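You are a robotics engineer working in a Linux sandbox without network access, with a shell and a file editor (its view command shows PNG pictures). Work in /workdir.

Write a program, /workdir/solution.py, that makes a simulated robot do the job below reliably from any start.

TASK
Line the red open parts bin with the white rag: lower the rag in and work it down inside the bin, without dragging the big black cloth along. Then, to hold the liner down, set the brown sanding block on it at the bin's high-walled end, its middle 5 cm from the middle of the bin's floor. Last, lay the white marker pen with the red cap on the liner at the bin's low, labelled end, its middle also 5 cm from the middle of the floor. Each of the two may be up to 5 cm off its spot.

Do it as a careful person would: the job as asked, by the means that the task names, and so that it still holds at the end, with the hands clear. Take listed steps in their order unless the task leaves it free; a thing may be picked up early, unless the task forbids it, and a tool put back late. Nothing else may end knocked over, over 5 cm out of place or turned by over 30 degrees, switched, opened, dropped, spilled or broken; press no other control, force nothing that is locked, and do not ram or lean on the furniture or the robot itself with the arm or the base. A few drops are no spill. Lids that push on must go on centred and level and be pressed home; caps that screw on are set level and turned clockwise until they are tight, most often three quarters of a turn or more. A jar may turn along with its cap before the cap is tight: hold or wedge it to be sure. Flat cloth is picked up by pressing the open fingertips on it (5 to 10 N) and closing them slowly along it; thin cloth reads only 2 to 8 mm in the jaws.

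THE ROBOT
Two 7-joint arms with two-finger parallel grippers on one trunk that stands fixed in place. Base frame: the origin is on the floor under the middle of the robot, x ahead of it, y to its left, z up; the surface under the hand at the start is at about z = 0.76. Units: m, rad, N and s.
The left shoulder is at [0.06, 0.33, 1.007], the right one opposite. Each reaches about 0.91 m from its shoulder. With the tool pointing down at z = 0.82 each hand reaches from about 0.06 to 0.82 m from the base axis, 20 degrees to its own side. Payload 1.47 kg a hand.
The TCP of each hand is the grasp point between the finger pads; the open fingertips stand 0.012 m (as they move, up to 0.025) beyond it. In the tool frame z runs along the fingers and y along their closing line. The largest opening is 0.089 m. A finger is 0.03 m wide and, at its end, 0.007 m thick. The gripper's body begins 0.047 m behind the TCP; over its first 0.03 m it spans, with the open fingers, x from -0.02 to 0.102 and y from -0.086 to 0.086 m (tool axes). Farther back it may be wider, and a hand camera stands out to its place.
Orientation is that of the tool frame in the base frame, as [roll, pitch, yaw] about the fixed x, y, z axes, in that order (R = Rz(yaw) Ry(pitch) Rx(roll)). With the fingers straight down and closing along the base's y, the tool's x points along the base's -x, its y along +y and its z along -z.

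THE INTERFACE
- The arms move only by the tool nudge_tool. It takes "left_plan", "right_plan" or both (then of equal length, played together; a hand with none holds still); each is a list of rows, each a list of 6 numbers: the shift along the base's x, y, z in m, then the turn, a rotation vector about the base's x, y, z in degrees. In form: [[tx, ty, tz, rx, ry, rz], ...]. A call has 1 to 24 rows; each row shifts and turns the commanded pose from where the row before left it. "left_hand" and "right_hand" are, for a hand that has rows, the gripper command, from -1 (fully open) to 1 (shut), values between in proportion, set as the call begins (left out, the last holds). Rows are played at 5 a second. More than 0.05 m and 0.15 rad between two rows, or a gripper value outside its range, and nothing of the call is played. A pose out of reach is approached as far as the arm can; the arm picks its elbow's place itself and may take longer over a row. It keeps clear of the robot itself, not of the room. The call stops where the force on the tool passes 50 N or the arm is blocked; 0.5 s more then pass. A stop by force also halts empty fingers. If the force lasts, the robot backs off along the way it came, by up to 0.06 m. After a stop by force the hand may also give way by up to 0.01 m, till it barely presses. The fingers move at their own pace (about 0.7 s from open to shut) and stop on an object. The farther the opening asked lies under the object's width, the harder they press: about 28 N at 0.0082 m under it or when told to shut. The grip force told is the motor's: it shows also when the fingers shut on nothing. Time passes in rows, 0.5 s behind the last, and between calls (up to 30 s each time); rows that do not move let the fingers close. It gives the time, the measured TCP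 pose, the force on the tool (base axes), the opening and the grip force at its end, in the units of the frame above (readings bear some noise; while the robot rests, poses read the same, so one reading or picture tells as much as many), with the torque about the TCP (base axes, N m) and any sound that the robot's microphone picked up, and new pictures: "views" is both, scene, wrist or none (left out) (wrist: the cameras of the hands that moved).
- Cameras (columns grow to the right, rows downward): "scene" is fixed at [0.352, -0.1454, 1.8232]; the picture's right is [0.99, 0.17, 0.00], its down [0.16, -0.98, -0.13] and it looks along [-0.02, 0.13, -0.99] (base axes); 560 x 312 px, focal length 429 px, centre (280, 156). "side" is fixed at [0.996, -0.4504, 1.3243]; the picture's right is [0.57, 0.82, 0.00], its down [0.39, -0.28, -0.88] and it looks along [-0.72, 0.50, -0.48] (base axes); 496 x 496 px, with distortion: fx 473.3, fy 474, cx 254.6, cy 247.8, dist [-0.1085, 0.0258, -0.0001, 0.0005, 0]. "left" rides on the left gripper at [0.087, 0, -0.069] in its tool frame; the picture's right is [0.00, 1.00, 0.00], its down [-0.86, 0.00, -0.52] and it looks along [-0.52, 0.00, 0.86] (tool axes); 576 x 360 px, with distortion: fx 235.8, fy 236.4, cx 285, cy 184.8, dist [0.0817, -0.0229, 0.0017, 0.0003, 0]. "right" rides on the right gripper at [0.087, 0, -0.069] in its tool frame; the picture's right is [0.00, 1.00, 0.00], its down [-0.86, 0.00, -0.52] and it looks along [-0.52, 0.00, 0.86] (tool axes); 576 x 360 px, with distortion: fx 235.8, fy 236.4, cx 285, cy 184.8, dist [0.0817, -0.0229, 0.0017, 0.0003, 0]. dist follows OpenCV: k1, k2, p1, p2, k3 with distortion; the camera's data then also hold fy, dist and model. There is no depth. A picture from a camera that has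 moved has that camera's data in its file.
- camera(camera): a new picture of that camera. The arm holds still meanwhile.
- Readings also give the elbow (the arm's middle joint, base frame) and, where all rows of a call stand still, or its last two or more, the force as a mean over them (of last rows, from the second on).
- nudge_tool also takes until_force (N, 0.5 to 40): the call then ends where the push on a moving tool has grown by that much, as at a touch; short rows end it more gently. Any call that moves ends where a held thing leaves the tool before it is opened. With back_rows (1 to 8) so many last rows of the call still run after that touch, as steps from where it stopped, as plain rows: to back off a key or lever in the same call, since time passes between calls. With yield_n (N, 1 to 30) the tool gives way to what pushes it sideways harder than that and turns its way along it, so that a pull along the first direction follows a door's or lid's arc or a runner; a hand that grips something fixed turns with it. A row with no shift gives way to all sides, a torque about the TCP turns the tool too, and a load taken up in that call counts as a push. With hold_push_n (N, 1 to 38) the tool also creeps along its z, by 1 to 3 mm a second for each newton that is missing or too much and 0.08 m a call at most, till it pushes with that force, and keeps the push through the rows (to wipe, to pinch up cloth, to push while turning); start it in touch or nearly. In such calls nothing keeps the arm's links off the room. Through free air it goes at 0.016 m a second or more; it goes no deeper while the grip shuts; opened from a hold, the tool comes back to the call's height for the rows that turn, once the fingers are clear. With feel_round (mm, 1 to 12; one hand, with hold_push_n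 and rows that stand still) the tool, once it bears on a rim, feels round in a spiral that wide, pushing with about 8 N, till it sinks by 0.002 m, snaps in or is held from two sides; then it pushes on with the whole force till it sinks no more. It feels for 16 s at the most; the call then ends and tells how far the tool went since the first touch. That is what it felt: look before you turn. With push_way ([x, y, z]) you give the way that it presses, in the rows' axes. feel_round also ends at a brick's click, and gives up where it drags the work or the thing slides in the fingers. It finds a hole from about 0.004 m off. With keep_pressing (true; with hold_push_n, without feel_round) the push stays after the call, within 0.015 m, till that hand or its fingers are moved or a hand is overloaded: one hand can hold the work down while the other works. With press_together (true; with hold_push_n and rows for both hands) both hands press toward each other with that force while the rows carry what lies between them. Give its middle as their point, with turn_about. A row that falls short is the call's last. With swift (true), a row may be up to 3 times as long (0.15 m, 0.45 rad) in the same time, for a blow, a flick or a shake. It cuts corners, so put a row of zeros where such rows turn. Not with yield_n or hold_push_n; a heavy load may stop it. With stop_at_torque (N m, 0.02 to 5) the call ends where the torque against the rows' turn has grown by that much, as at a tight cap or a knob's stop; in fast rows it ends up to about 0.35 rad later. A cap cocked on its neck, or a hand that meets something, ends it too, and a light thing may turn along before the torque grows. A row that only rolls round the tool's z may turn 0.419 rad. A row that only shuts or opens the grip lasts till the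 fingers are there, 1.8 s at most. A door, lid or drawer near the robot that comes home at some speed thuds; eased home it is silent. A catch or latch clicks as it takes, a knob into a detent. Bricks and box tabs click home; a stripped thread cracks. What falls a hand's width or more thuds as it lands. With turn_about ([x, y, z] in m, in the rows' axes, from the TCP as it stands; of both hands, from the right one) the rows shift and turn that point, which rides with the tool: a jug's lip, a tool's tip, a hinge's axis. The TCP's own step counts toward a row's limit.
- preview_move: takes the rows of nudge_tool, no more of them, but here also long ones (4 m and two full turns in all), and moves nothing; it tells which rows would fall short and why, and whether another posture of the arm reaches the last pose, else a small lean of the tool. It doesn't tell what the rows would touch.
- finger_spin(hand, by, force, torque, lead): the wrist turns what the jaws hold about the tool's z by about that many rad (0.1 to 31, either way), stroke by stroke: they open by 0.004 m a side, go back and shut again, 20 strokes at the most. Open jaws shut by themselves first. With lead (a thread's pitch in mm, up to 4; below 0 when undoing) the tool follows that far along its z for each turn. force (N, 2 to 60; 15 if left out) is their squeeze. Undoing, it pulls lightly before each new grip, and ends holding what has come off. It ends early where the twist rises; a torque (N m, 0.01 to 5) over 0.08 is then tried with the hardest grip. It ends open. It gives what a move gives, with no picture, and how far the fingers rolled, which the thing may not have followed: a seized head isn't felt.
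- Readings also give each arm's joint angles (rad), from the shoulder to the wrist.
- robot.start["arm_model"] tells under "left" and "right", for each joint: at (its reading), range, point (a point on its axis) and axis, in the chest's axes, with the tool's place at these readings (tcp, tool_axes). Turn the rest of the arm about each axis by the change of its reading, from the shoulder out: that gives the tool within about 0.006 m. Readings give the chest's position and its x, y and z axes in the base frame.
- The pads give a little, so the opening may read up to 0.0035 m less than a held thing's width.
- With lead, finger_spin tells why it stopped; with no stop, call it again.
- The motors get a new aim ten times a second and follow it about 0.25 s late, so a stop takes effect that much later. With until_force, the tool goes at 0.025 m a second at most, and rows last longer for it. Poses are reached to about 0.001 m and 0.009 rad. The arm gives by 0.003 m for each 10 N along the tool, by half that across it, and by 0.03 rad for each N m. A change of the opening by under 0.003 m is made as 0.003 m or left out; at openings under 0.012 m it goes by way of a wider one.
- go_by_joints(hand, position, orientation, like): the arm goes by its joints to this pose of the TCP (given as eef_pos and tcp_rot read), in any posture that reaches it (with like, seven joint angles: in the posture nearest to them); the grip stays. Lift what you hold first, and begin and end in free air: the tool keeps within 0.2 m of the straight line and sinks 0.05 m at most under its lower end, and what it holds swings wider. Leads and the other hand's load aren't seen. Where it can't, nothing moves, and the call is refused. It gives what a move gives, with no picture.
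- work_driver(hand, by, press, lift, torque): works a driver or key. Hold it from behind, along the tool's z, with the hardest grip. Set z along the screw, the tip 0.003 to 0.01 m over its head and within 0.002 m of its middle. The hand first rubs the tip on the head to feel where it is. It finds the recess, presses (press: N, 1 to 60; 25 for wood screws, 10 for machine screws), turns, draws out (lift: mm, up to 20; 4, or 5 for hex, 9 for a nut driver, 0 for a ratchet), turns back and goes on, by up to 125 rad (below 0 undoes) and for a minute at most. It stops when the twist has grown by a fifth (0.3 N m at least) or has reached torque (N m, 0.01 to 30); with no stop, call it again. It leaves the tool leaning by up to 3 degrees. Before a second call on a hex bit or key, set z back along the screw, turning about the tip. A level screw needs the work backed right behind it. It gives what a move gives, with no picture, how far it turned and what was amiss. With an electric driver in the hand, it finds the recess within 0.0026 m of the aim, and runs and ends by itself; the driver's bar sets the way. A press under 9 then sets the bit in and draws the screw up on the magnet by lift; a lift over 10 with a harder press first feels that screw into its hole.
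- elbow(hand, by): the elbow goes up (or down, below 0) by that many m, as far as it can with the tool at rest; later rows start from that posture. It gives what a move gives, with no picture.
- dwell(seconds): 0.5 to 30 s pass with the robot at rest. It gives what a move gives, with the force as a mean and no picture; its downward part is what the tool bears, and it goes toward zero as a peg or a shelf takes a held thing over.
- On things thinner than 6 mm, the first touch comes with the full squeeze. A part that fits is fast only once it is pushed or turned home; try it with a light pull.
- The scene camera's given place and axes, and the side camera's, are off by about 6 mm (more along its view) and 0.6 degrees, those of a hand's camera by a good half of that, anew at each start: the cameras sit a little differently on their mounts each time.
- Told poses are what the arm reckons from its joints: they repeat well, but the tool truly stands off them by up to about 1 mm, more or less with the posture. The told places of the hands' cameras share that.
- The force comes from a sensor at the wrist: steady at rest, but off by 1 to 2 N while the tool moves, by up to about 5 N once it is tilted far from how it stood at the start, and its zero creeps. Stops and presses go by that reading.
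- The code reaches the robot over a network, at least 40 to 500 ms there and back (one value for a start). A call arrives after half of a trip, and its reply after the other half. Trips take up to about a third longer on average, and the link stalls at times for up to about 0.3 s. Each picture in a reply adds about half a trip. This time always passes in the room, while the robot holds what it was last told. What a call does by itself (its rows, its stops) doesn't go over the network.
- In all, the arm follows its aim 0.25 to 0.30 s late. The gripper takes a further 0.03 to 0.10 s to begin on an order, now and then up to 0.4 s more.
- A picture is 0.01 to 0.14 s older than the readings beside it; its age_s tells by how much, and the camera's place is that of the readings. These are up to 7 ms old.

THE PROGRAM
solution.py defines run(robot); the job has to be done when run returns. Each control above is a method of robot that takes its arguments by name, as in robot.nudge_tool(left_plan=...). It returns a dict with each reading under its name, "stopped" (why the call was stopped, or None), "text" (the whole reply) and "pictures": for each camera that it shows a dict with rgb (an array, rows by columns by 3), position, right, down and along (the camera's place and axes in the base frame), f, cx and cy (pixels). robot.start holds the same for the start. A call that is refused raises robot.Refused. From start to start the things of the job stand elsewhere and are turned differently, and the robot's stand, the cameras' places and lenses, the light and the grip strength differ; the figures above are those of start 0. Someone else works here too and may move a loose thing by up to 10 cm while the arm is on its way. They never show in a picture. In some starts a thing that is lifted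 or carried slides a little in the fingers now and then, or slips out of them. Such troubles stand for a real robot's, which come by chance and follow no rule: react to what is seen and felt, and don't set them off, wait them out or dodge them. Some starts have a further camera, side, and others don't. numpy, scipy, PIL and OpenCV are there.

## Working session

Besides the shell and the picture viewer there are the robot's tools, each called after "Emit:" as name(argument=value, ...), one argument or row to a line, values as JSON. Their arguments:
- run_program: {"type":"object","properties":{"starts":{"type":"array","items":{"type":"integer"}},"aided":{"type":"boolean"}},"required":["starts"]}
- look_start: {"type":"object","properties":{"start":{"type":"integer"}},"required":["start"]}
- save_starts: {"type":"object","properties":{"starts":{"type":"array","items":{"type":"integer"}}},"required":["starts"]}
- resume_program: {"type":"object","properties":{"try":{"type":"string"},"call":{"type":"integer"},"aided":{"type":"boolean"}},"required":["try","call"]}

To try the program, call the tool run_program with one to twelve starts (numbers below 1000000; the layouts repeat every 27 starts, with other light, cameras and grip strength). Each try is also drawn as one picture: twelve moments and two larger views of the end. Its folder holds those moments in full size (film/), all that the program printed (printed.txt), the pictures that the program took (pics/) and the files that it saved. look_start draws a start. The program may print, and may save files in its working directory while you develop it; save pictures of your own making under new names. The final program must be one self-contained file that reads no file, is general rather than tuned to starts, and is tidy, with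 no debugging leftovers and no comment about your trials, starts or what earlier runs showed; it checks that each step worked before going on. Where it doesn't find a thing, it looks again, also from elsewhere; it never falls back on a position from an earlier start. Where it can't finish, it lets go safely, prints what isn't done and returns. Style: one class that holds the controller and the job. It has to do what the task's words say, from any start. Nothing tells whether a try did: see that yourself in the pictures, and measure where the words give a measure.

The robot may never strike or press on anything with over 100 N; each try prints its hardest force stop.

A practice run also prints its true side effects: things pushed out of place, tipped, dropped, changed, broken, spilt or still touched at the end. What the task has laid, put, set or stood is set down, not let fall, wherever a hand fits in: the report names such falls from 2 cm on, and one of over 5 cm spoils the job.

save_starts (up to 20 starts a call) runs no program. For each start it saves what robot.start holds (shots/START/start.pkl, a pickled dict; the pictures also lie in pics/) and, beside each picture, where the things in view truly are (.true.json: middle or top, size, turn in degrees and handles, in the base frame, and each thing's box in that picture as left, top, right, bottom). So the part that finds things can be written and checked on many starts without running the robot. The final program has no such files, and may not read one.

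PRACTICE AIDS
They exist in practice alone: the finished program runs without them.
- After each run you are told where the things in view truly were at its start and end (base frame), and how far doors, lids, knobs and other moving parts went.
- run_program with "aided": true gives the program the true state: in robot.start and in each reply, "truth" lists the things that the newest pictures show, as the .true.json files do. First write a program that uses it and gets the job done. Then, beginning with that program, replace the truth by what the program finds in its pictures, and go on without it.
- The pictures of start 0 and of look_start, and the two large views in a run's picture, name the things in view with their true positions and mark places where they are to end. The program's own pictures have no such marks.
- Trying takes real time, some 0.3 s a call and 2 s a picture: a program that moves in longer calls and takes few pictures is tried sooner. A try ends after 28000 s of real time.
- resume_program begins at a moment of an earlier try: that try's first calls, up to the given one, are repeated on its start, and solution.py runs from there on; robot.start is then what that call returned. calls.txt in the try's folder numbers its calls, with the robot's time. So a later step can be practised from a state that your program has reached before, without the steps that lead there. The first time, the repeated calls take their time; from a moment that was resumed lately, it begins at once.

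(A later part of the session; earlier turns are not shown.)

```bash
        return self.tool[2, 3] > CLEAR - 0.01 or self.move(at_height(self.tool, CLEAR), step=0.02)

    def travel(self, goal, gap=None, step=0.04):
        return self.rise() and self.move(goal, step=step, gap=gap)

    def reaches(self, *goals):
        rows = self.rows([at_height(self.tool, max(self.tool[2, 3], CLEAR)), *goals], 0.25, 60.0)
        return "fall short" not in self.robot.preview_move(**{self.hand + "_plan": rows})["text"]

    def within_reach(self, tool):
        """The pose, tilted outward about the fingertips as far as the arm's length demands."""
        tips = carried(tool, finger_reach(SHUT) * UP)
        hinge = np.cross(direction(self.outward(tips)), UP)
        for angle in range(0, 45, 2):
            tilt = np.eye(4)
            tilt[:3, :3] = Rotation.from_rotvec(angle * hinge, True).as_matrix()
            tilted = frame(tips) @ tilt @ frame(-tips) @ tool
            shoulder = carried(np.linalg.inv(tilted), SHOULDER[self.hand])
            if np.hypot(np.hypot(*shoulder[:2]) - 0.076, shoulder[2] + 0.247) < 0.625:
                break
        return tilted

    def best(self, options):
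        """The best of the options (merit, tool pose, ...) that the arm reaches from above."""
        def cost(option):
            return 2e-4 * max(abs(self.twist(option[1])) - 120, 0) - option[0]

        failed = []
        for option in sorted(options, key=cost):
            angles = hand_angles(option[1])
            if abs(self.twist(option[1])) > 168 or any(
                    np.abs(wrap(angles - other)).max() < 9 for other in failed):
                continue
            if self.reaches(at_height(option[1], CLEAR), option[1]):
                return option
            failed.append(angles)
        return None

    def park(self):
        side = np.sign(SHOULDER[self.hand][1])
        self.travel(hand_pose((0.32, 0.52 * side, 1.12), 0.0, LEAN), OPEN)

    def change_hands(self):
        self.park()
        self.hand = "left" if self.hand == "right" else "right"

    def use_hand_for(self, point):
        """Changes hands if the other one is clearly nearer to the point."""
        distances = {hand: np.linalg.norm(point - shoulder) for hand, shoulder in SHOULDER.items()}
        if distances[self.hand] > min(distances.values()) + 0.1:
            self.change_hands()
            if self.bin is not None and self.hand not in self.camera_offsets:
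                self.calibrate()

    # -- looking

    def look(self, camera=None):
        """A new view from a fixed camera or, if none is named, from the working hand."""
        picture = self.robot.camera(camera=camera or self.hand)["pictures"][camera or self.hand]
        if camera:
            self.view = make_view(picture)
        else:
            offset = self.tool[:3, :3] @ self.camera_offsets.get(self.hand, np.zeros(3))
            self.view = make_view(picture, offset, self.tool, self.gap)
        return self.view

    def look_at(self, point, distance, heading=None, leans=(LEAN, 35, 50)):
        """A view of the point from that far away, with the open fingers beside it."""
        anchor = CAMERA + distance * np.array([-np.sin(0.33), 0.0, np.cos(0.33)])
        ahead = self.outward(point)
        turn = self.twist(self.tool) if heading is None else wrap(heading - ahead)
        for lean, share in itertools.product(leans, (1, 0.6, 0)):
            pose = hand_pose(point, ahead + share * np.clip(turn, -135, 135), lean, anchor=anchor)
            if self.reaches(pose):
                self.travel(pose, OPEN)
                break
        return self.look()

    def searching_views(self):
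        """One view of the work place after another, each with the middle of what it shows."""
        middle = np.array([0.5, 0.0, TABLE])
        yield self.look(), middle
        for camera in ("scene", "side"):
            if camera in self.robot.start["pictures"]:
                yield self.look(camera), middle
        for x, y in ((0.4, 0.0), (0.7, 0.0), (0.7, -0.3), (0.35, -0.35), (0.35, 0.3), (0.25, 0.0)):
            point = np.array([x, y, TABLE])
            self.use_hand_for(point)
            yield self.look_at(point, 0.5), point

    def in_bin(self, point):
        x, y, _ = carried(np.linalg.inv(self.bin), point)
        return abs(x) < HALF_WIDTH and abs(y) < HALF_LENGTH

    def spot(self, view, thing, middle, half):
        """Finds the block or the pen around the middle of the view and keeps its pose in mind."""
        inside = self.in_bin(middle)
        pose = locate(by_the_bin(view, self.bin, inside), thing,
                      (*middle[:2], FLOOR if inside else TABLE), half)
        if pose is not None:
            self.poses[thing["name"]] = pose
        return pose

    def bin_stayed(self):
        """Measures the bin anew in the last view. False if it isn't seen where it was."""
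        before = self.bin
        pose = locate(self.view, BIN, before[:3, 3], 0.25, before)
        if pose is None:
            return False
        self.poses[BIN["name"]] = pose
        return apart(pose, before) < 0.015 and pose[:3, 0] @ before[:3, 0] > 0.99

    def find_bin(self):
        """Finds the bin and measures its pose from straight above."""
        known = [self.bin] if self.bin is not None else []
        sought = (locate(view, BIN, middle, 0.5) for view, middle in self.searching_views())
        for guess in itertools.chain(known, sought):
            for _ in range(3):
                if guess is None:
                    break
                pose = locate(self.look_at(guess[:3, 3], 0.39), BIN, guess[:3, 3], 0.25, self.bin)
                if pose is not None and apart(pose, guess) < 0.03:
                    self.poses[BIN["name"]] = pose
                    return
                guess = pose
        raise RuntimeError("the red bin is nowhere to be seen")

    def calibrate(self):
        """Learns from two opposite views of the bin how far off the hand's camera sits."""
        point, sights = self.bin[:3, 3], []
        first = 90 if self.twist(self.tool) > 0 else -90
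        for turn in (first, -first):
            view = self.look_at(point, 0.36, self.outward(point) + turn)
            sights.append((self.tool, locate(view, BIN, point, 0.25, self.bin)))
        (tool, pose), (other_tool, other_pose) = sights
        self.camera_offsets[self.hand] = np.zeros(3)
        if pose is not None and other_pose is not None and apart(pose, other_pose) < 0.03:
            axes = frame(yaw=hand_angles(tool)[0]) - frame(yaw=hand_angles(other_tool)[0])
            error = np.linalg.lstsq(axes[:2, :2], (pose - other_pose)[:2, 3], rcond=None)[0]
            if np.linalg.norm(error) < 0.015:
                self.camera_offsets[self.hand] = hand_pose((0, 0, 0), 0, LEAN)[:2, :3].T @ error
        self.look()
        if not self.bin_stayed():
            self.find_bin()

    def find(self, thing):
        """Finds the block or the pen and measures its pose from straight above."""
        known = [self.poses[thing["name"]]] if thing["name"] in self.poses else []
        sought = (self.spot(view, thing, *region) for view, middle in self.searching_views()
                  for region in ((middle + (0.3, 0, 0) * self.in_bin(middle), 0.6),
                                 (self.bin[:3, 3], 0.15)))
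        for guess in itertools.chain(known, sought):
            for _ in range(3):
                if guess is None:
                    break
                self.use_hand_for(guess[:3, 3])
                self.look_at(guess[:3, 3], 0.35)
                self.bin_stayed()
                pose = self.spot(self.view, thing, guess[:3, 3], 0.2)
                if pose is not None and apart(pose, guess) < 0.04:
                    return pose
                guess = pose
        raise RuntimeError(f"the {thing['name']} is nowhere to be seen")

    def find_rag(self):
        """Finds the rag on the table and measures it from above."""
        known = [self.rag_centre] if self.rag_centre is not None else []
        sought = (locate_rag(view, middle, 0.6) for view, middle in self.searching_views())
        for guess in itertools.chain(known, (rag["centre"] for rag in sought if rag)):
            self.use_hand_for(guess)
            for distance, turn in ((0.42, 0), (0.5, 0), (0.42, 90), (0.42, -90)):
                view = self.look_at(guess, distance, self.outward(guess) + turn, (30, 45))
                rag = locate_rag(view, guess, 0.36)
                if rag:
                    self.rag_centre = rag["centre"]
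                    return rag
        raise RuntimeError("the white rag is nowhere to be seen")

    def obstacles(self, point, but=None):
        """What a hand that works at the point has to keep clear of."""
        others = [solid(thing, self.poses[thing["name"]]) for thing in (BLOCK, PEN)
                  if thing is not but and thing["name"] in self.poses]
        return others + (bin_walls(self.bin) if self.in_bin(point) else [solid(BIN, self.bin)])

    # -- the rag

    def press(self, point, shift=(0, 0, 0), force=3.0, but=None):
        """Presses the closed fingertips down at the point and draws them along by the shift."""
        obstacles, gripper = self.obstacles(point, but), hand_points(TOGETHER)
        present, options = hand_angles(self.tool)[0], []
        for turn, lean in itertools.product(range(0, 360, 15), (0, 10, LEAN)):
            heading = bearing(self.bin[:3, 0]) + turn
            tool = hand_pose(point, heading, lean,
                             anchor=(-0.016 if lean else 0.0, 0.0, finger_reach(TOGETHER)))
            room = min(clearance(carried(tool, gripper) + end, obstacles) for end in (0, shift))
            if room > 0.002:
                effort = 1e-4 * lean + 1e-5 * abs(wrap(heading - present))
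                options.append((min(room, 0.015) - effort, tool))
        plan = self.best(options)
        if plan is None:
            return
        tool = plan[1]
        self.travel(at_height(tool, CLEAR), TOGETHER)
        self.creep(at_height(tool, tool[2, 3] - 0.015), force)
        if self.tool[2, 3] < tool[2, 3] + 0.02 and np.any(shift):
            rows = self.rows([frame(shift) @ self.tool], 0.006, 2.0)
            self.play([STILL] * 2 + rows, hold_push_n=force, push_way=[0, 0, -1])
        self.rise()

    def slide_rag(self, rag, along, needed):
        """Slides the rag sideways off the black cloth, pressing where it lies on the bare bench."""
        points, across = rag["points"], np.cross(UP, along)
        across = across * np.sign(np.cov(points @ across, rag["bare"])[0, 1])
        usable = (rag["depth"] > 0.014) & (np.abs((points - rag["centre"]) @ along + 0.06) < 0.012)
        if usable.any():
            self.press(points[usable][np.argmax(rag["bare"][usable])], needed * across, 4.0)

    def holds_rag(self):
        return 0.0008 < self.gap < 0.02

    def lift_rag(self, may_slide):
        """One try to lift the rag by its sharpest corner.

        Gives the side (90 or -90) on which the camera then stands from the rag, or None.
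        """
        rag = self.find_rag()
        axis = bearing(rag["centre"] - rag["tip"])
        point = rag["tip"] + PINCH_DEPTH * direction(axis)
        bare = rag["bare"][np.argmin(np.linalg.norm(rag["points"] - point, axis=1))]
        if bare < 0.027 and may_slide:
            self.slide_rag(rag, direction(axis), min(0.056 - bare, 0.08))
            return None
        options = []
        for side, roll in itertools.product((90, -90), (0, 6, -6)):
            tool = self.within_reach(tips_at(point, PINCH_GAP, axis + side, 0, roll))
            room = clearance(carried(tool, hand_points(PINCH_GAP)), self.obstacles(point))
            strain = max(abs(self.twist(self.laying_pose(place, side))) for place in LAYING_PATH)
            if room > 0.002:
                merit = min(room, 0.008) - 1e-3 * abs(roll) - 3e-4 * max(strain - 110, 0)
                options.append((merit, tool, side))
        plan = self.best(options)
        if plan is None:
            raise RuntimeError("there is no room to take hold of the rag")
        _, tool, side = plan
        self.travel(self.within_reach(at_height(tool, CLEAR)), PINCH_GAP)
        self.creep(at_height(tool, tool[2, 3] - 0.02), 4.0)
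        if self.tool[2, 3] > tool[2, 3] + 0.012:
            return None
        self.play([STILL] * 2, hold_push_n=5.0)
        self.play([STILL] * 2, SHUT, hold_push_n=5.0)
        self.move(at_height(self.tool, self.tool[2, 3] + 0.015), step=0.005)
        free = self.creep(at_height(self.tool, self.tool[2, 3] + 0.06), 2.5)
        if free and self.holds_rag():
            top = TABLE + LAYING_PATH[0][2] + finger_reach(SHUT)
            self.move(*[self.within_reach(at_height(tool, z)) for z in (CLEAR + 0.05, top)], step=0.02)
            if self.holds_rag():
                return side
        elif self.holds_rag():
            self.creep(tool, 3.0)
        self.grip(PINCH_GAP)
        return None

    def laying_pose(self, place, side):
        heading = bearing(self.bin[:3, 1]) + side
        return self.within_reach(tips_at(carried(self.bin, place), SHUT, heading))

    def lay_rag(self, side):
        """Lays the hanging rag out in the bin, underside up."""
        for _ in range(3):
            self.move(self.laying_pose(LAYING_PATH[0], side), step=0.03)
            self.look()
            if not self.holds_rag() or self.bin_stayed():
                break
        if self.holds_rag():
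            self.move(*[self.laying_pose(place, side) for place in LAYING_PATH[1:-1]], step=0.015)
        if self.holds_rag():
            self.creep(self.laying_pose(LAYING_PATH[-1], side), 5.0)
        self.rag_centre = at_height(self.tool, TABLE)[:3, 3]
        self.grip(0.02)
        self.rise()

    def work_rag_down(self):
        """Spreads the rag, tucks it in and presses it down. False if it isn't in the bin."""
        spreads, pressed = 2, False
        for _ in range(10):
            self.find_bin()
            floor, lined, crossing = liner_in(self.view, self.bin)
            if lined.mean() < 0.2:
                return False
            spread = 2.2 * (floor * ~lined[:, None]).mean(axis=0) * (1, 1, 0)
            if len(crossing) > 2:
                shift, spreads = -0.6 * crossing.mean(axis=0) * (1, 1, 0), 0
            elif spreads and np.linalg.norm(spread) > 0.012:
                shift, spreads = spread, spreads - 1
            elif pressed:
                return True
            else:
                for thing in (PEN, BLOCK):
                    self.press(carried(self.bin, (0, thing["spot"], FLOOR - TABLE)))
                pressed = True
                continue
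            shift = np.clip(shift, (-0.02, -0.06, 0), (0.02, 0.06, 0))
            start = floor[lined][np.argmin(np.linalg.norm(floor[lined] + shift / 2, axis=1))]
            self.press(carried(self.bin, start), self.bin[:3, :3] @ shift)
            pressed = False
        raise RuntimeError("the rag keeps hanging over the bin's rim")

    def line_bin(self):
        for attempt in range(8):
            side = self.lift_rag(may_slide=attempt % 4 < 3)
            if side is not None:
                self.lay_rag(side)
                if self.work_rag_down():
                    return
        raise RuntimeError("the rag won't come into the bin")

    # -- the block and the pen

    def holds(self, thing):
        return abs(self.gap - thing["size"][1]) < 0.008

    def in_fingers(self, thing, held):
        """The thing's pose in the tool frame as the last view shows it, starting from held."""
        view = by_the_bin(self.view, self.bin, True) if self.in_bin(self.tool[:3, 3]) else self.view
        pose = settle(self.view, evidence(self.view, thing), thing, self.tool @ held, LENGTHWISE)[1]
        return np.linalg.inv(self.tool) @ pose

    def grasps(self, thing, pose, hazards):
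        """The clear ways to take the thing: (merit, tool pose, opening, its pose in the tool)."""
        obstacles = self.obstacles(pose[:3, 3], thing) + hazards
        (ahead, height), width = thing["hold"], thing["size"][1]
        options = []
        for end, (gap, sidestep, roll) in itertools.product((0, 180), thing["jaws"]):
            heading = bearing(pose[:3, 0]) + end
            point = pose[:3, 3] + ahead * direction(heading) + height * UP
            aside = sidestep * direction(heading + 90) + gap / 2 * abs(direction(roll)[1]) * UP
            tool = tips_at(point + aside, width, heading, LEAN, roll)
            room = clearance(carried(tool, hand_points(gap)), obstacles)
            if room > 0.001:
                merit = min(room, 0.012) + 0.2 * gap - 0.5 * abs(sidestep) - 3e-4 * abs(roll)
                held = np.linalg.inv(tips_at(point, width, heading, LEAN)) @ pose
                options.append((merit, tool, gap, held))
        return options

    def make_room(self, thing, pose, hazards):
        """Draws the thing to the nearest place where the fingers fit round it."""
        for distance, angle in itertools.product((0.02, 0.035, 0.05, 0.07), range(0, 360, 30)):
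            shift = distance * direction(angle)
            if self.in_bin(pose[:3, 3] + shift) == self.in_bin(pose[:3, 3]) and any(
                    option[0] > 0.01 + 0.2 * option[2]
                    for option in self.grasps(thing, frame(shift) @ pose, hazards)):
                self.press(pose[:3, 3] + thing["size"][2] * UP, shift, but=thing)
                return
        raise RuntimeError(f"there is no room to take hold of the {thing['name']}")

    def pick(self, thing):
        """One try to lift the thing. Gives its pose in the tool frame, or None."""
        pose = self.find(thing)
        hazards = sander(self.view, pose[:3, 3])
        plan = self.best(self.grasps(thing, pose, hazards))
        if plan is None:
            self.make_room(thing, pose, hazards)
            return None
        self.travel(at_height(plan[1], CLEAR), plan[2])
        before, pose = pose, self.spot(self.look(), thing, pose[:3, 3], 0.2)
        if pose is None or apart(pose, before) > 0.015:
            return None
        same_end = [option for option in self.grasps(thing, pose, hazards)
                    if option[1][:3, 0] @ plan[1][:3, 0] > 0]
        _, tool, gap, held = max(same_end, key=lambda option: option[0], default=plan)
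        self.move(at_height(tool, CLEAR), gap=gap)
        self.creep(tool, 4.0)
        if self.tool[2, 3] > tool[2, 3] + 0.008:
            return None
        self.grip(SHUT)
        if self.holds(thing):
            self.look()
            if np.linalg.norm((self.in_fingers(thing, held) - held)[:3, 3]) < 0.012:
                self.rise()
                if self.holds(thing):
                    return held
        self.grip(gap)
        return None

    def plan_setting(self, thing, held, margin):
        """(merit, tool pose, the thing's pose) for setting the thing down by its spot.

        The gripper only fits between the walls when it stands about diagonally to them.
        """
        obstacles = self.obstacles(self.bin[:3, 3], thing)
        gripper = hand_points(self.gap + thing["release"])
        outline = strand(box(-thing["size"] / 2, thing["size"] / 2) * (1, 1, 0))
        options = []
        for turn, slant, x, back in itertools.product(
                (0, 180), (38, 43, 48, 132, 137, 142), (-0.008, -0.004, 0, 0.004, 0.008),
                (-0.005, 0.0, 0.005, 0.01, 0.015, 0.02, 0.03)):
            y = thing["spot"] - back * np.sign(thing["spot"])
            pose = self.bin @ frame((x, y, FLOOR - TABLE), turn + slant)
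            tool = pose @ np.linalg.inv(held)
            room = min(clearance(carried(tool, gripper), obstacles),
                       clearance(carried(pose, outline), obstacles) + 0.002)
            if room > 0:
                effort = 0.15 * np.hypot(x, back) + 1e-5 * abs(self.twist(tool) - self.twist(self.tool))
                options.append((min(room, margin) - effort, tool, pose))
        plan = self.best(options)
        if plan is None:
            raise RuntimeError(f"there is no room in the bin for the {thing['name']}")
        return plan

    def set_down(self, thing, held):
        """Sets the held thing down on its spot in the bin. False if it left the fingers."""
        margin, measured = 0.01, False
        for _ in range(10):
            _, tool, pose = self.plan_setting(thing, held, margin)
            self.travel(at_height(tool, CLEAR), step=0.03)
            if not self.holds(thing):
                return False
            if not measured:
                self.look()
                measured, held = self.bin_stayed(), self.in_fingers(thing, held)
                continue
            self.creep(at_height(tool, tool[2, 3] - 0.015), 3.5)
            if not self.holds(thing):
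                return False
            if self.tool[2, 3] < tool[2, 3] + 0.025:
                self.poses[thing["name"]] = pose
                self.grip(self.gap + thing["release"])
                self.rise()
                return True
            margin, measured = margin + 0.004, False
        raise RuntimeError(f"the {thing['name']} doesn't go down into the bin")

    def off_spot(self, thing):
        """How far the thing lies from its spot in the bin, or None if it isn't seen there."""
        for distance in (0.33, 0.39):
            self.look_at(carried(self.bin, (0, thing["spot"], 0)), distance)
            self.bin_stayed()
            spot = self.bin @ frame((0, thing["spot"], 0))
            pose = self.spot(self.view, thing, spot[:3, 3], 0.18)
            if pose is not None:
                return apart(pose, spot)
        return None

    def put_in(self, thing):
        for _ in range(10):
            held = self.pick(thing)
            if held is None:
                continue
            if not self.set_down(thing, held):
                self.poses[thing["name"]] = at_height(self.tool @ held, TABLE)
                continue
            off = self.off_spot(thing)
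            if off is None or off < 0.04:
                print(f"The {thing['name']} lies", off, "from its spot.")
                return
        raise RuntimeError(f"the {thing['name']} won't stay on its spot")

    # -- the job

    def prepare(self):
        self.change_hands()
        self.find_bin()
        self.calibrate()

    def run(self):
        steps = [("finding the bin", self.prepare), ("lining the bin", self.line_bin),
                 ("setting the block on the liner", lambda: self.put_in(BLOCK)),
                 ("laying the pen on the liner", lambda: self.put_in(PEN))]
        try:
            while steps:
                steps[0][1]()
                steps.pop(0)
        except (RuntimeError, self.robot.Refused) as trouble:
            print(f"Stopped, as {trouble}. Not done: {', '.join(name for name, _ in steps)}.")
        self.park()


def run(robot):
    BinLiner(robot).run()
E
python3 - <<'E'
s=open('/workdir/dev/prog.py').read()
s=s.replace("middle + (0.3, 0, 0) * self.in_bin(middle)","middle + 0.3 * direction(0) * self.in_bin(middle)")
s=s.replace("""        view = by_the_bin(self.view, self.bin, True) if self.in_bin(self.tool[:3, 3]) else self.view
        pose = settle(self.view, evid""","""        pose = settle(self.view, evid""")
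open('/workdir/dev/prog.py','w').write(s)
E
cat > dev/harness.py <<'E'
"""dev harness: logs the program's estimates against the truth (aided runs only)"""
import sys,time,pickle,os; sys.path.insert(0,'/workdir/dev')
import prog
from prog import *
NAMES={'red bin':'red parts bin','sanding block':'sanding block','marker pen':'marker pen'}
def log(*a): print(*a,file=open('log.txt','a'))
class Spy:
    def __init__(s,r): s._r=r; s.start=r.start; s.Refused=r.Refused; s.T={t['name']:t for t in r.start.get('truth',[])}; s.fresh=set(); s.n=0; s.t=0; s.t0=time.time()
    def __getattr__(s,k):
        f=getattr(s._r,k)
        def g(**kw):
            out=f(**kw); s.n+=k!='preview_move'; s.t=out.get('time_s',s.t)
            if k=='nudge_tool':
                h='left' if 'left_plan' in kw else 'right'
                log(f"#{s.n} t={s.t:.1f}/{time.time()-s.t0:.0f} {h[0]} n={len(kw[h+'_plan'])}",*[f'{a[:5]}={b:.2f}' for a,b in kw.items() if isinstance(b,float)],np.round(out[h+'_eef_pos'],3).tolist(),'F',out[h+'_contact_force'],'gap',out[h+'_finger_gap'],'J7',round(out[h+'_joint angles'][6],1),(out['stopped'] or '')[:80].replace('stopped in','STOP').replace('the force on the tool changed','force'))
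            if out.get('truth'):
                s.fresh={t['name'] for t in out['truth']}
                for t in out['truth']:
                    o=s.T.get(t['name'])
                    if o and 'centre' in t and t['name'] in NAMES.values() and np.linalg.norm(np.subtract(o['centre'],t['centre']))>0.008: log('  truth',t['name'],o['centre'],o.get('yaw'),'->',t['centre'],t.get('yaw'),t.get('tilt'))
                    s.T[t['name']]=t
            if k=='preview_move' and 'fall short' in out['text']: log('  preview:',out['text'][:200].replace('\n',' '))
            if k=='camera': s.pic=out['pictures'][kw['camera']]
            return out
        return g
class Dev(BinLiner):
    def __init__(s,r):
        super().__init__(Spy(r)); L,R,N=prog.locate,prog.locate_rag,prog.liner_in
        def locate(view,thing,*a):
            P=L(view,thing,*a)
            log(f'  #{s.robot.n} see',thing['name'],None if P is None else f"{np.round(P[:3,3],3)} {s.err(thing,P)} {np.round(match(view,evidence(view,thing),thing,P),2)}"); return P
        def locate_rag(*a):
            g=R(*a); t=s.robot.T.get('white rag')
            log(f'  #{s.robot.n} see rag',g and (np.round(g['tip'],3),np.round(g['centre'],3),round(len(g['points'])*9e-6,3),t and t['own_corners'][0])); return g
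        def liner_in(v,P):
            f,l,c=N(v,P); t=s.robot.T.get('white rag'); I=np.linalg.inv(P)
            log(f'  #{s.robot.n} liner',round(l.mean(),2),np.round(2.2*(f*~l[:,None]).mean(0)[:2],3),len(c),np.round(c.mean(0),3) if len(c) else '',t and np.round(carried(I,[t['centre']]+t['own_corners']),3).tolist(),t and t['top_z']); return f,l,c
        prog.locate,prog.locate_rag,prog.liner_in=locate,locate_rag,liner_in
    def look(s,camera=None):
        v=super().look(camera); os.makedirs('views',exist_ok=True)
        pickle.dump(dict(pic=s.robot.pic,camera=camera,tool=s.tool,gap=s.gap,offset=np.array(s.robot.pic['position'])-v['position'],bin=s.bin,truth=dict(s.robot.T),fresh=s.robot.fresh),open(f'view{s.robot.n:03d}.pkl','wb')); return v
    def err(s,thing,P):
        t=s.robot.T.get(NAMES[thing['name']])
        if t is None: return ''
        e=(carried(P,(0,0,thing['size'][2]/2))-t['centre'])*1000; dy=wrap(bearing(P[:3,0])-t['yaw'])
        if thing is BLOCK: dy=wrap(2*dy)/2
        return f"err {np.round(e,1)} {dy:.1f} tilt {t['tilt']}"+('' if t['name'] in s.robot.fresh else ' (stale)')
    def in_fingers(s,thing,held):
        H=super().in_fingers(thing,held)
        log('  in_fingers',s.err(thing,s.tool@held),'->',s.err(thing,s.tool@H)); return H
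    def calibrate(s): super().calibrate(); log('  calib',s.hand,np.round(s.camera_offsets[s.hand],4))
    def best(s,options):
        o=super().best(options)
        log('  best',len(options),None if o is None else f"{o[0]:.4f} {np.round(hand_angles(o[1]))} tw {s.twist(o[1]):.0f}"); return o
    def press(s,point,shift=(0,0,0),*a,**k):
        log('  press',np.round(point,3),np.round(shift,3)); return super().press(point,shift,*a,**k)
E
cat > solution.py <<'E'
import sys; sys.path.insert(0,'/workdir/dev')
from harness import *
def run(robot): Dev(robot).run()
E
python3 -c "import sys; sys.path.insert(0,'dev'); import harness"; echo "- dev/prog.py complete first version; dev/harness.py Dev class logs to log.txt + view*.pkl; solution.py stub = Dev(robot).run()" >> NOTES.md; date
```

```text
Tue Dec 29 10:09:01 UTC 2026
```

Emit:
run_program(
  starts=[2,6,9,20],
  aided=true,
)

```text
start 2: the program ran to its end; ended at 140 s after 97 calls; force stops 0; side effects: none; picture: runs/016_start2/film.png
truly, at the start (base frame, m): white rag middle [0.728, -0.035, 0.771], its own corners [[0.571, -0.034, 0.762], [0.65, -0.093, 0.761], [0.902, -0.116, 0.761], [0.785, 0.069, 0.761]], 90% lying open; red parts bin middle [0.414, 0.066, 0.822], turned -18.0 degrees; sanding block middle [0.456, -0.193, 0.775], turned 7.0 degrees; reject bin top [0.414, 0.066, 0.764], turned -18.0 degrees; marker pen middle [0.446, 0.3, 0.769], turned -93.0 degrees
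truly, at the end (base frame, m): white rag middle [0.435, 0.106, 0.797], its own corners [[0.419, 0.143, 0.875], [0.497, 0.157, 0.831], [0.448, -0.059, 0.823], [0.35, 0.093, 0.784]], 55% lying open; red parts bin middle [0.414, 0.066, 0.823], turned -18.0 degrees; sanding block middle [0.456, -0.193, 0.775], turned 7.0 degrees; reject bin top [0.414, 0.066, 0.764], turned -18.0 degrees; marker pen middle [0.446, 0.3, 0.769], turned -93.0 degrees; sander lever middle [0.63, -0.421, 0.867], turned to -11.0 degrees (shut -11.0, open 1.0)
truly, parts that move: sander lever turns from -11 (shut) to 1 (open) degrees: -11 at the start, -11 to -11 on the way, -11 at the end; sander pad turns from 0 (shut) to 360 (open) degrees: -0 at the start, -0 to -0 on the way, -0 at the end
Stopped, as the red bin is nowhere to be seen. Not done: lining the bin, setting the block on the liner, laying the pen on the liner.

start 6: the program ran to its end; ended at 200 s after 115 calls; force stops 0; side effects: none; picture: runs/016_start6/film.png
truly, at the start (base frame, m): white rag middle [0.778, -0.035, 0.771], its own corners [[0.621, -0.034, 0.762], [0.7, -0.093, 0.761], [0.952, -0.116, 0.761], [0.835, 0.069, 0.761]], 90% lying open; red parts bin middle [0.421, -0.033, 0.822], turned 81.0 degrees; sanding block middle [0.448, -0.329, 0.775], turned 174.0 degrees; reject bin top [0.421, -0.033, 0.764], turned 81.0 degrees; marker pen middle [0.412, 0.231, 0.769], turned -87.0 degrees
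truly, at the end (base frame, m): white rag middle [0.38, -0.02, 0.792], its own corners [[0.348, -0.002, 0.865], [0.324, 0.044, 0.806], [0.541, 0.018, 0.812], [0.395, -0.099, 0.768]], 57% lying open; red parts bin middle [0.421, -0.033, 0.823], turned 81.0 degrees; sanding block middle [0.448, -0.329, 0.775], turned 174.0 degrees; reject bin top [0.421, -0.033, 0.764], turned 81.0 degrees; marker pen middle [0.412, 0.231, 0.769], turned -87.0 degrees; sander lever middle [0.68, -0.421, 0.867], turned to -11.0 degrees (shut -11.0, open 1.0)
truly, parts that move: sander lever turns from -11 (shut) to 1 (open) degrees: -11 at the start, -11 to -11 on the way, -11 at the end; sander pad turns from 0 (shut) to 360 (open) degrees: -0 at the start, -0 to -0 on the way, -0 at the end
Stopped, as the red bin is nowhere to be seen. Not done: lining the bin, setting the block on the liner, laying the pen on the liner.

start 9: the program ran to its end; ended at 281 s after 200 calls; force stops 0; side effects: none; picture: runs/016_start9/film.png
truly, at the start (base frame, m): white rag middle [0.778, 0.015, 0.771], its own corners [[0.621, 0.016, 0.762], [0.7, -0.043, 0.761], [0.952, -0.066, 0.761], [0.835, 0.119, 0.761]], 90% lying open; red parts bin middle [0.371, 0.0, 0.822], turned 179.0 degrees; sanding block middle [0.684, -0.203, 0.775], turned -67.0 degrees; reject bin top [0.371, 0.0, 0.764], turned 179.0 degrees; marker pen middle [0.442, 0.289, 0.769], turned 46.0 degrees
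truly, at the end (base frame, m): white rag middle [0.371, -0.037, 0.78], its own corners [[0.391, -0.069, 0.835], [0.32, -0.095, 0.809], [0.315, 0.113, 0.806], [0.44, -0.012, 0.772]], 60% lying open; red parts bin middle [0.371, 0.0, 0.823], turned 179.0 degrees; sanding block middle [0.37, -0.039, 0.783], turned -45.0 degrees; reject bin top [0.371, 0.0, 0.764], turned 179.0 degrees; marker pen middle [0.379, 0.051, 0.776], turned -45.0 degrees
truly, parts that move: sander lever turns from -11 (shut) to 1 (open) degrees: -11 at the start, -11 to -11 on the way, -11 at the end; sander pad turns from 0 (shut) to 360 (open) degrees: -0 at the start, -0 to -0 on the way, -0 at the end; blow gun trigger turns from 0 (shut) to 15 (open) degrees: -0 at the start, -0 to -0 on the way, -0 at the end
The sanding block lies 0.009425793243156807 from its spot.
Stopped, as the marker pen is nowhere to be seen. Not done: laying the pen on the liner.

start 20: the program ran to its end; ended at 247 s after 161 calls; force stops 0; side effects: none; picture: runs/016_start20/film.png
truly, at the start (base frame, m): white rag middle [0.728, 0.015, 0.771], its own corners [[0.571, 0.016, 0.762], [0.65, -0.043, 0.761], [0.902, -0.066, 0.761], [0.785, 0.119, 0.761]], 90% lying open; red parts bin middle [0.384, 0.134, 0.822], turned -161.0 degrees; sanding block middle [0.547, -0.207, 0.775], turned 146.0 degrees; reject bin top [0.384, 0.134, 0.764], turned -161.0 degrees; marker pen middle [0.427, 0.371, 0.769], turned -148.0 degrees
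truly, at the end (base frame, m): white rag middle [0.406, 0.098, 0.784], its own corners [[0.43, 0.084, 0.808], [0.372, 0.023, 0.809], [0.294, 0.221, 0.79], [0.43, 0.143, 0.813]], 62% lying open; red parts bin middle [0.384, 0.134, 0.823], turned -161.0 degrees; sanding block middle [0.399, 0.099, 0.782], turned 155.0 degrees; reject bin top [0.384, 0.134, 0.764], turned -161.0 degrees; marker pen middle [0.38, 0.188, 0.774], turned 151.0 degrees; sander lever middle [0.63, -0.371, 0.867], turned to -11.0 degrees (shut -11.0, open 1.0)
truly, parts that move: sander lever turns from -11 (shut) to 1 (open) degrees: -11 at the start, -11 to -11 on the way, -11 at the end; sander pad turns from 0 (shut) to 360 (open) degrees: -0 at the start, -0 to -0 on the way, -0 at the end
The sanding block lies 0.010292853247356456 from its spot.
Stopped, as the marker pen is nowhere to be seen. Not done: laying the pen on the liner.
```

```bash
cd /workdir; ls runs | tail -4
```

```text
016_start2
016_start20
016_start6
016_start9
```

```bash
cd /workdir && cat solution.py && cat dev/harness.py && wc -l dev/prog.py
```

```text
import sys; sys.path.insert(0,'/workdir/dev')
from harness import *
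def run(robot): Dev(robot).run()
"""dev harness: logs the program's estimates against the truth (aided runs only)"""
import sys,time,pickle,os; sys.path.insert(0,'/workdir/dev')
import prog
from prog import *
NAMES={'red bin':'red parts bin','sanding block':'sanding block','marker pen':'marker pen'}
def log(*a): print(*a,file=open('log.txt','a'))
class Spy:
    def __init__(s,r): s._r=r; s.start=r.start; s.Refused=r.Refused; s.T={t['name']:t for t in r.start.get('truth',[])}; s.fresh=set(); s.n=0; s.t=0; s.t0=time.time()
    def __getattr__(s,k):
        f=getattr(s._r,k)
        def g(**kw):
            out=f(**kw); s.n+=k!='preview_move'; s.t=out.get('time_s',s.t)
            if k=='nudge_tool':
                h='left' if 'left_plan' in kw else 'right'
                log(f"#{s.n} t={s.t:.1f}/{time.time()-s.t0:.0f} {h[0]} n={len(kw[h+'_plan'])}",*[f'{a[:5]}={b:.2f}' for a,b in kw.items() if isinstance(b,float)],np.round(out[h+'_eef_pos'],3).tolist(),'F',out[h+'_contact_force'],'gap',out[h+'_finger_gap'],'J7',round(out[h+'_joint angles'][6],1),(out['stopped'] or '')[:80].replace('stopped in','STOP').replace('the force on the tool changed','force'))
            if out.get('truth'):
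                s.fresh={t['name'] for t in out['truth']}
                for t in out['truth']:
                    o=s.T.get(t['name'])
                    if o and 'centre' in t and t['name'] in NAMES.values() and np.linalg.norm(np.subtract(o['centre'],t['centre']))>0.008: log('  truth',t['name'],o['centre'],o.get('yaw'),'->',t['centre'],t.get('yaw'),t.get('tilt'))
                    s.T[t['name']]=t
            if k=='preview_move' and 'fall short' in out['text']: log('  preview:',out['text'][:200].replace('\n',' '))
            if k=='camera': s.pic=out['pictures'][kw['camera']]
            return out
        return g
class Dev(BinLiner):
    def __init__(s,r):
        super().__init__(Spy(r)); L,R,N=prog.locate,prog.locate_rag,prog.liner_in
        def locate(view,thing,*a):
            P=L(view,thing,*a)
            log(f'  #{s.robot.n} see',thing['name'],None if P is None else f"{np.round(P[:3,3],3)} {s.err(thing,P)} {np.round(match(view,evidence(view,thing),thing,P),2)}"); return P
        def locate_rag(*a):
            g=R(*a); t=s.robot.T.get('white rag')
            log(f'  #{s.robot.n} see rag',g and (np.round(g['tip'],3),np.round(g['centre'],3),round(len(g['points'])*9e-6,3),t and t['own_corners'][0])); return g
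        def liner_in(v,P):
            f,l,c=N(v,P); t=s.robot.T.get('white rag'); I=np.linalg.inv(P)
            log(f'  #{s.robot.n} liner',round(l.mean(),2),np.round(2.2*(f*~l[:,None]).mean(0)[:2],3),len(c),np.round(c.mean(0),3) if len(c) else '',t and np.round(carried(I,[t['centre']]+t['own_corners']),3).tolist(),t and t['top_z']); return f,l,c
        prog.locate,prog.locate_rag,prog.liner_in=locate,locate_rag,liner_in
    def look(s,camera=None):
        v=super().look(camera); os.makedirs('views',exist_ok=True)
        pickle.dump(dict(pic=s.robot.pic,camera=camera,tool=s.tool,gap=s.gap,offset=np.array(s.robot.pic['position'])-v['position'],bin=s.bin,truth=dict(s.robot.T),fresh=s.robot.fresh),open(f'view{s.robot.n:03d}.pkl','wb')); return v
    def err(s,thing,P):
        t=s.robot.T.get(NAMES[thing['name']])
        if t is None: return ''
        e=(carried(P,(0,0,thing['size'][2]/2))-t['centre'])*1000; dy=wrap(bearing(P[:3,0])-t['yaw'])
        if thing is BLOCK: dy=wrap(2*dy)/2
        return f"err {np.round(e,1)} {dy:.1f} tilt {t['tilt']}"+('' if t['name'] in s.robot.fresh else ' (stale)')
    def in_fingers(s,thing,held):
        H=super().in_fingers(thing,held)
        log('  in_fingers',s.err(thing,s.tool@held),'->',s.err(thing,s.tool@H)); return H
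    def calibrate(s): super().calibrate(); log('  calib',s.hand,np.round(s.camera_offsets[s.hand],4))
    def best(s,options):
        o=super().best(options)
        log('  best',len(options),None if o is None else f"{o[0]:.4f} {np.round(hand_angles(o[1]))} tw {s.twist(o[1]):.0f}"); return o
    def press(s,point,shift=(0,0,0),*a,**k):
        log('  press',np.round(point,3),np.round(shift,3)); return super().press(point,shift,*a,**k)
1010 dev/prog.py
```

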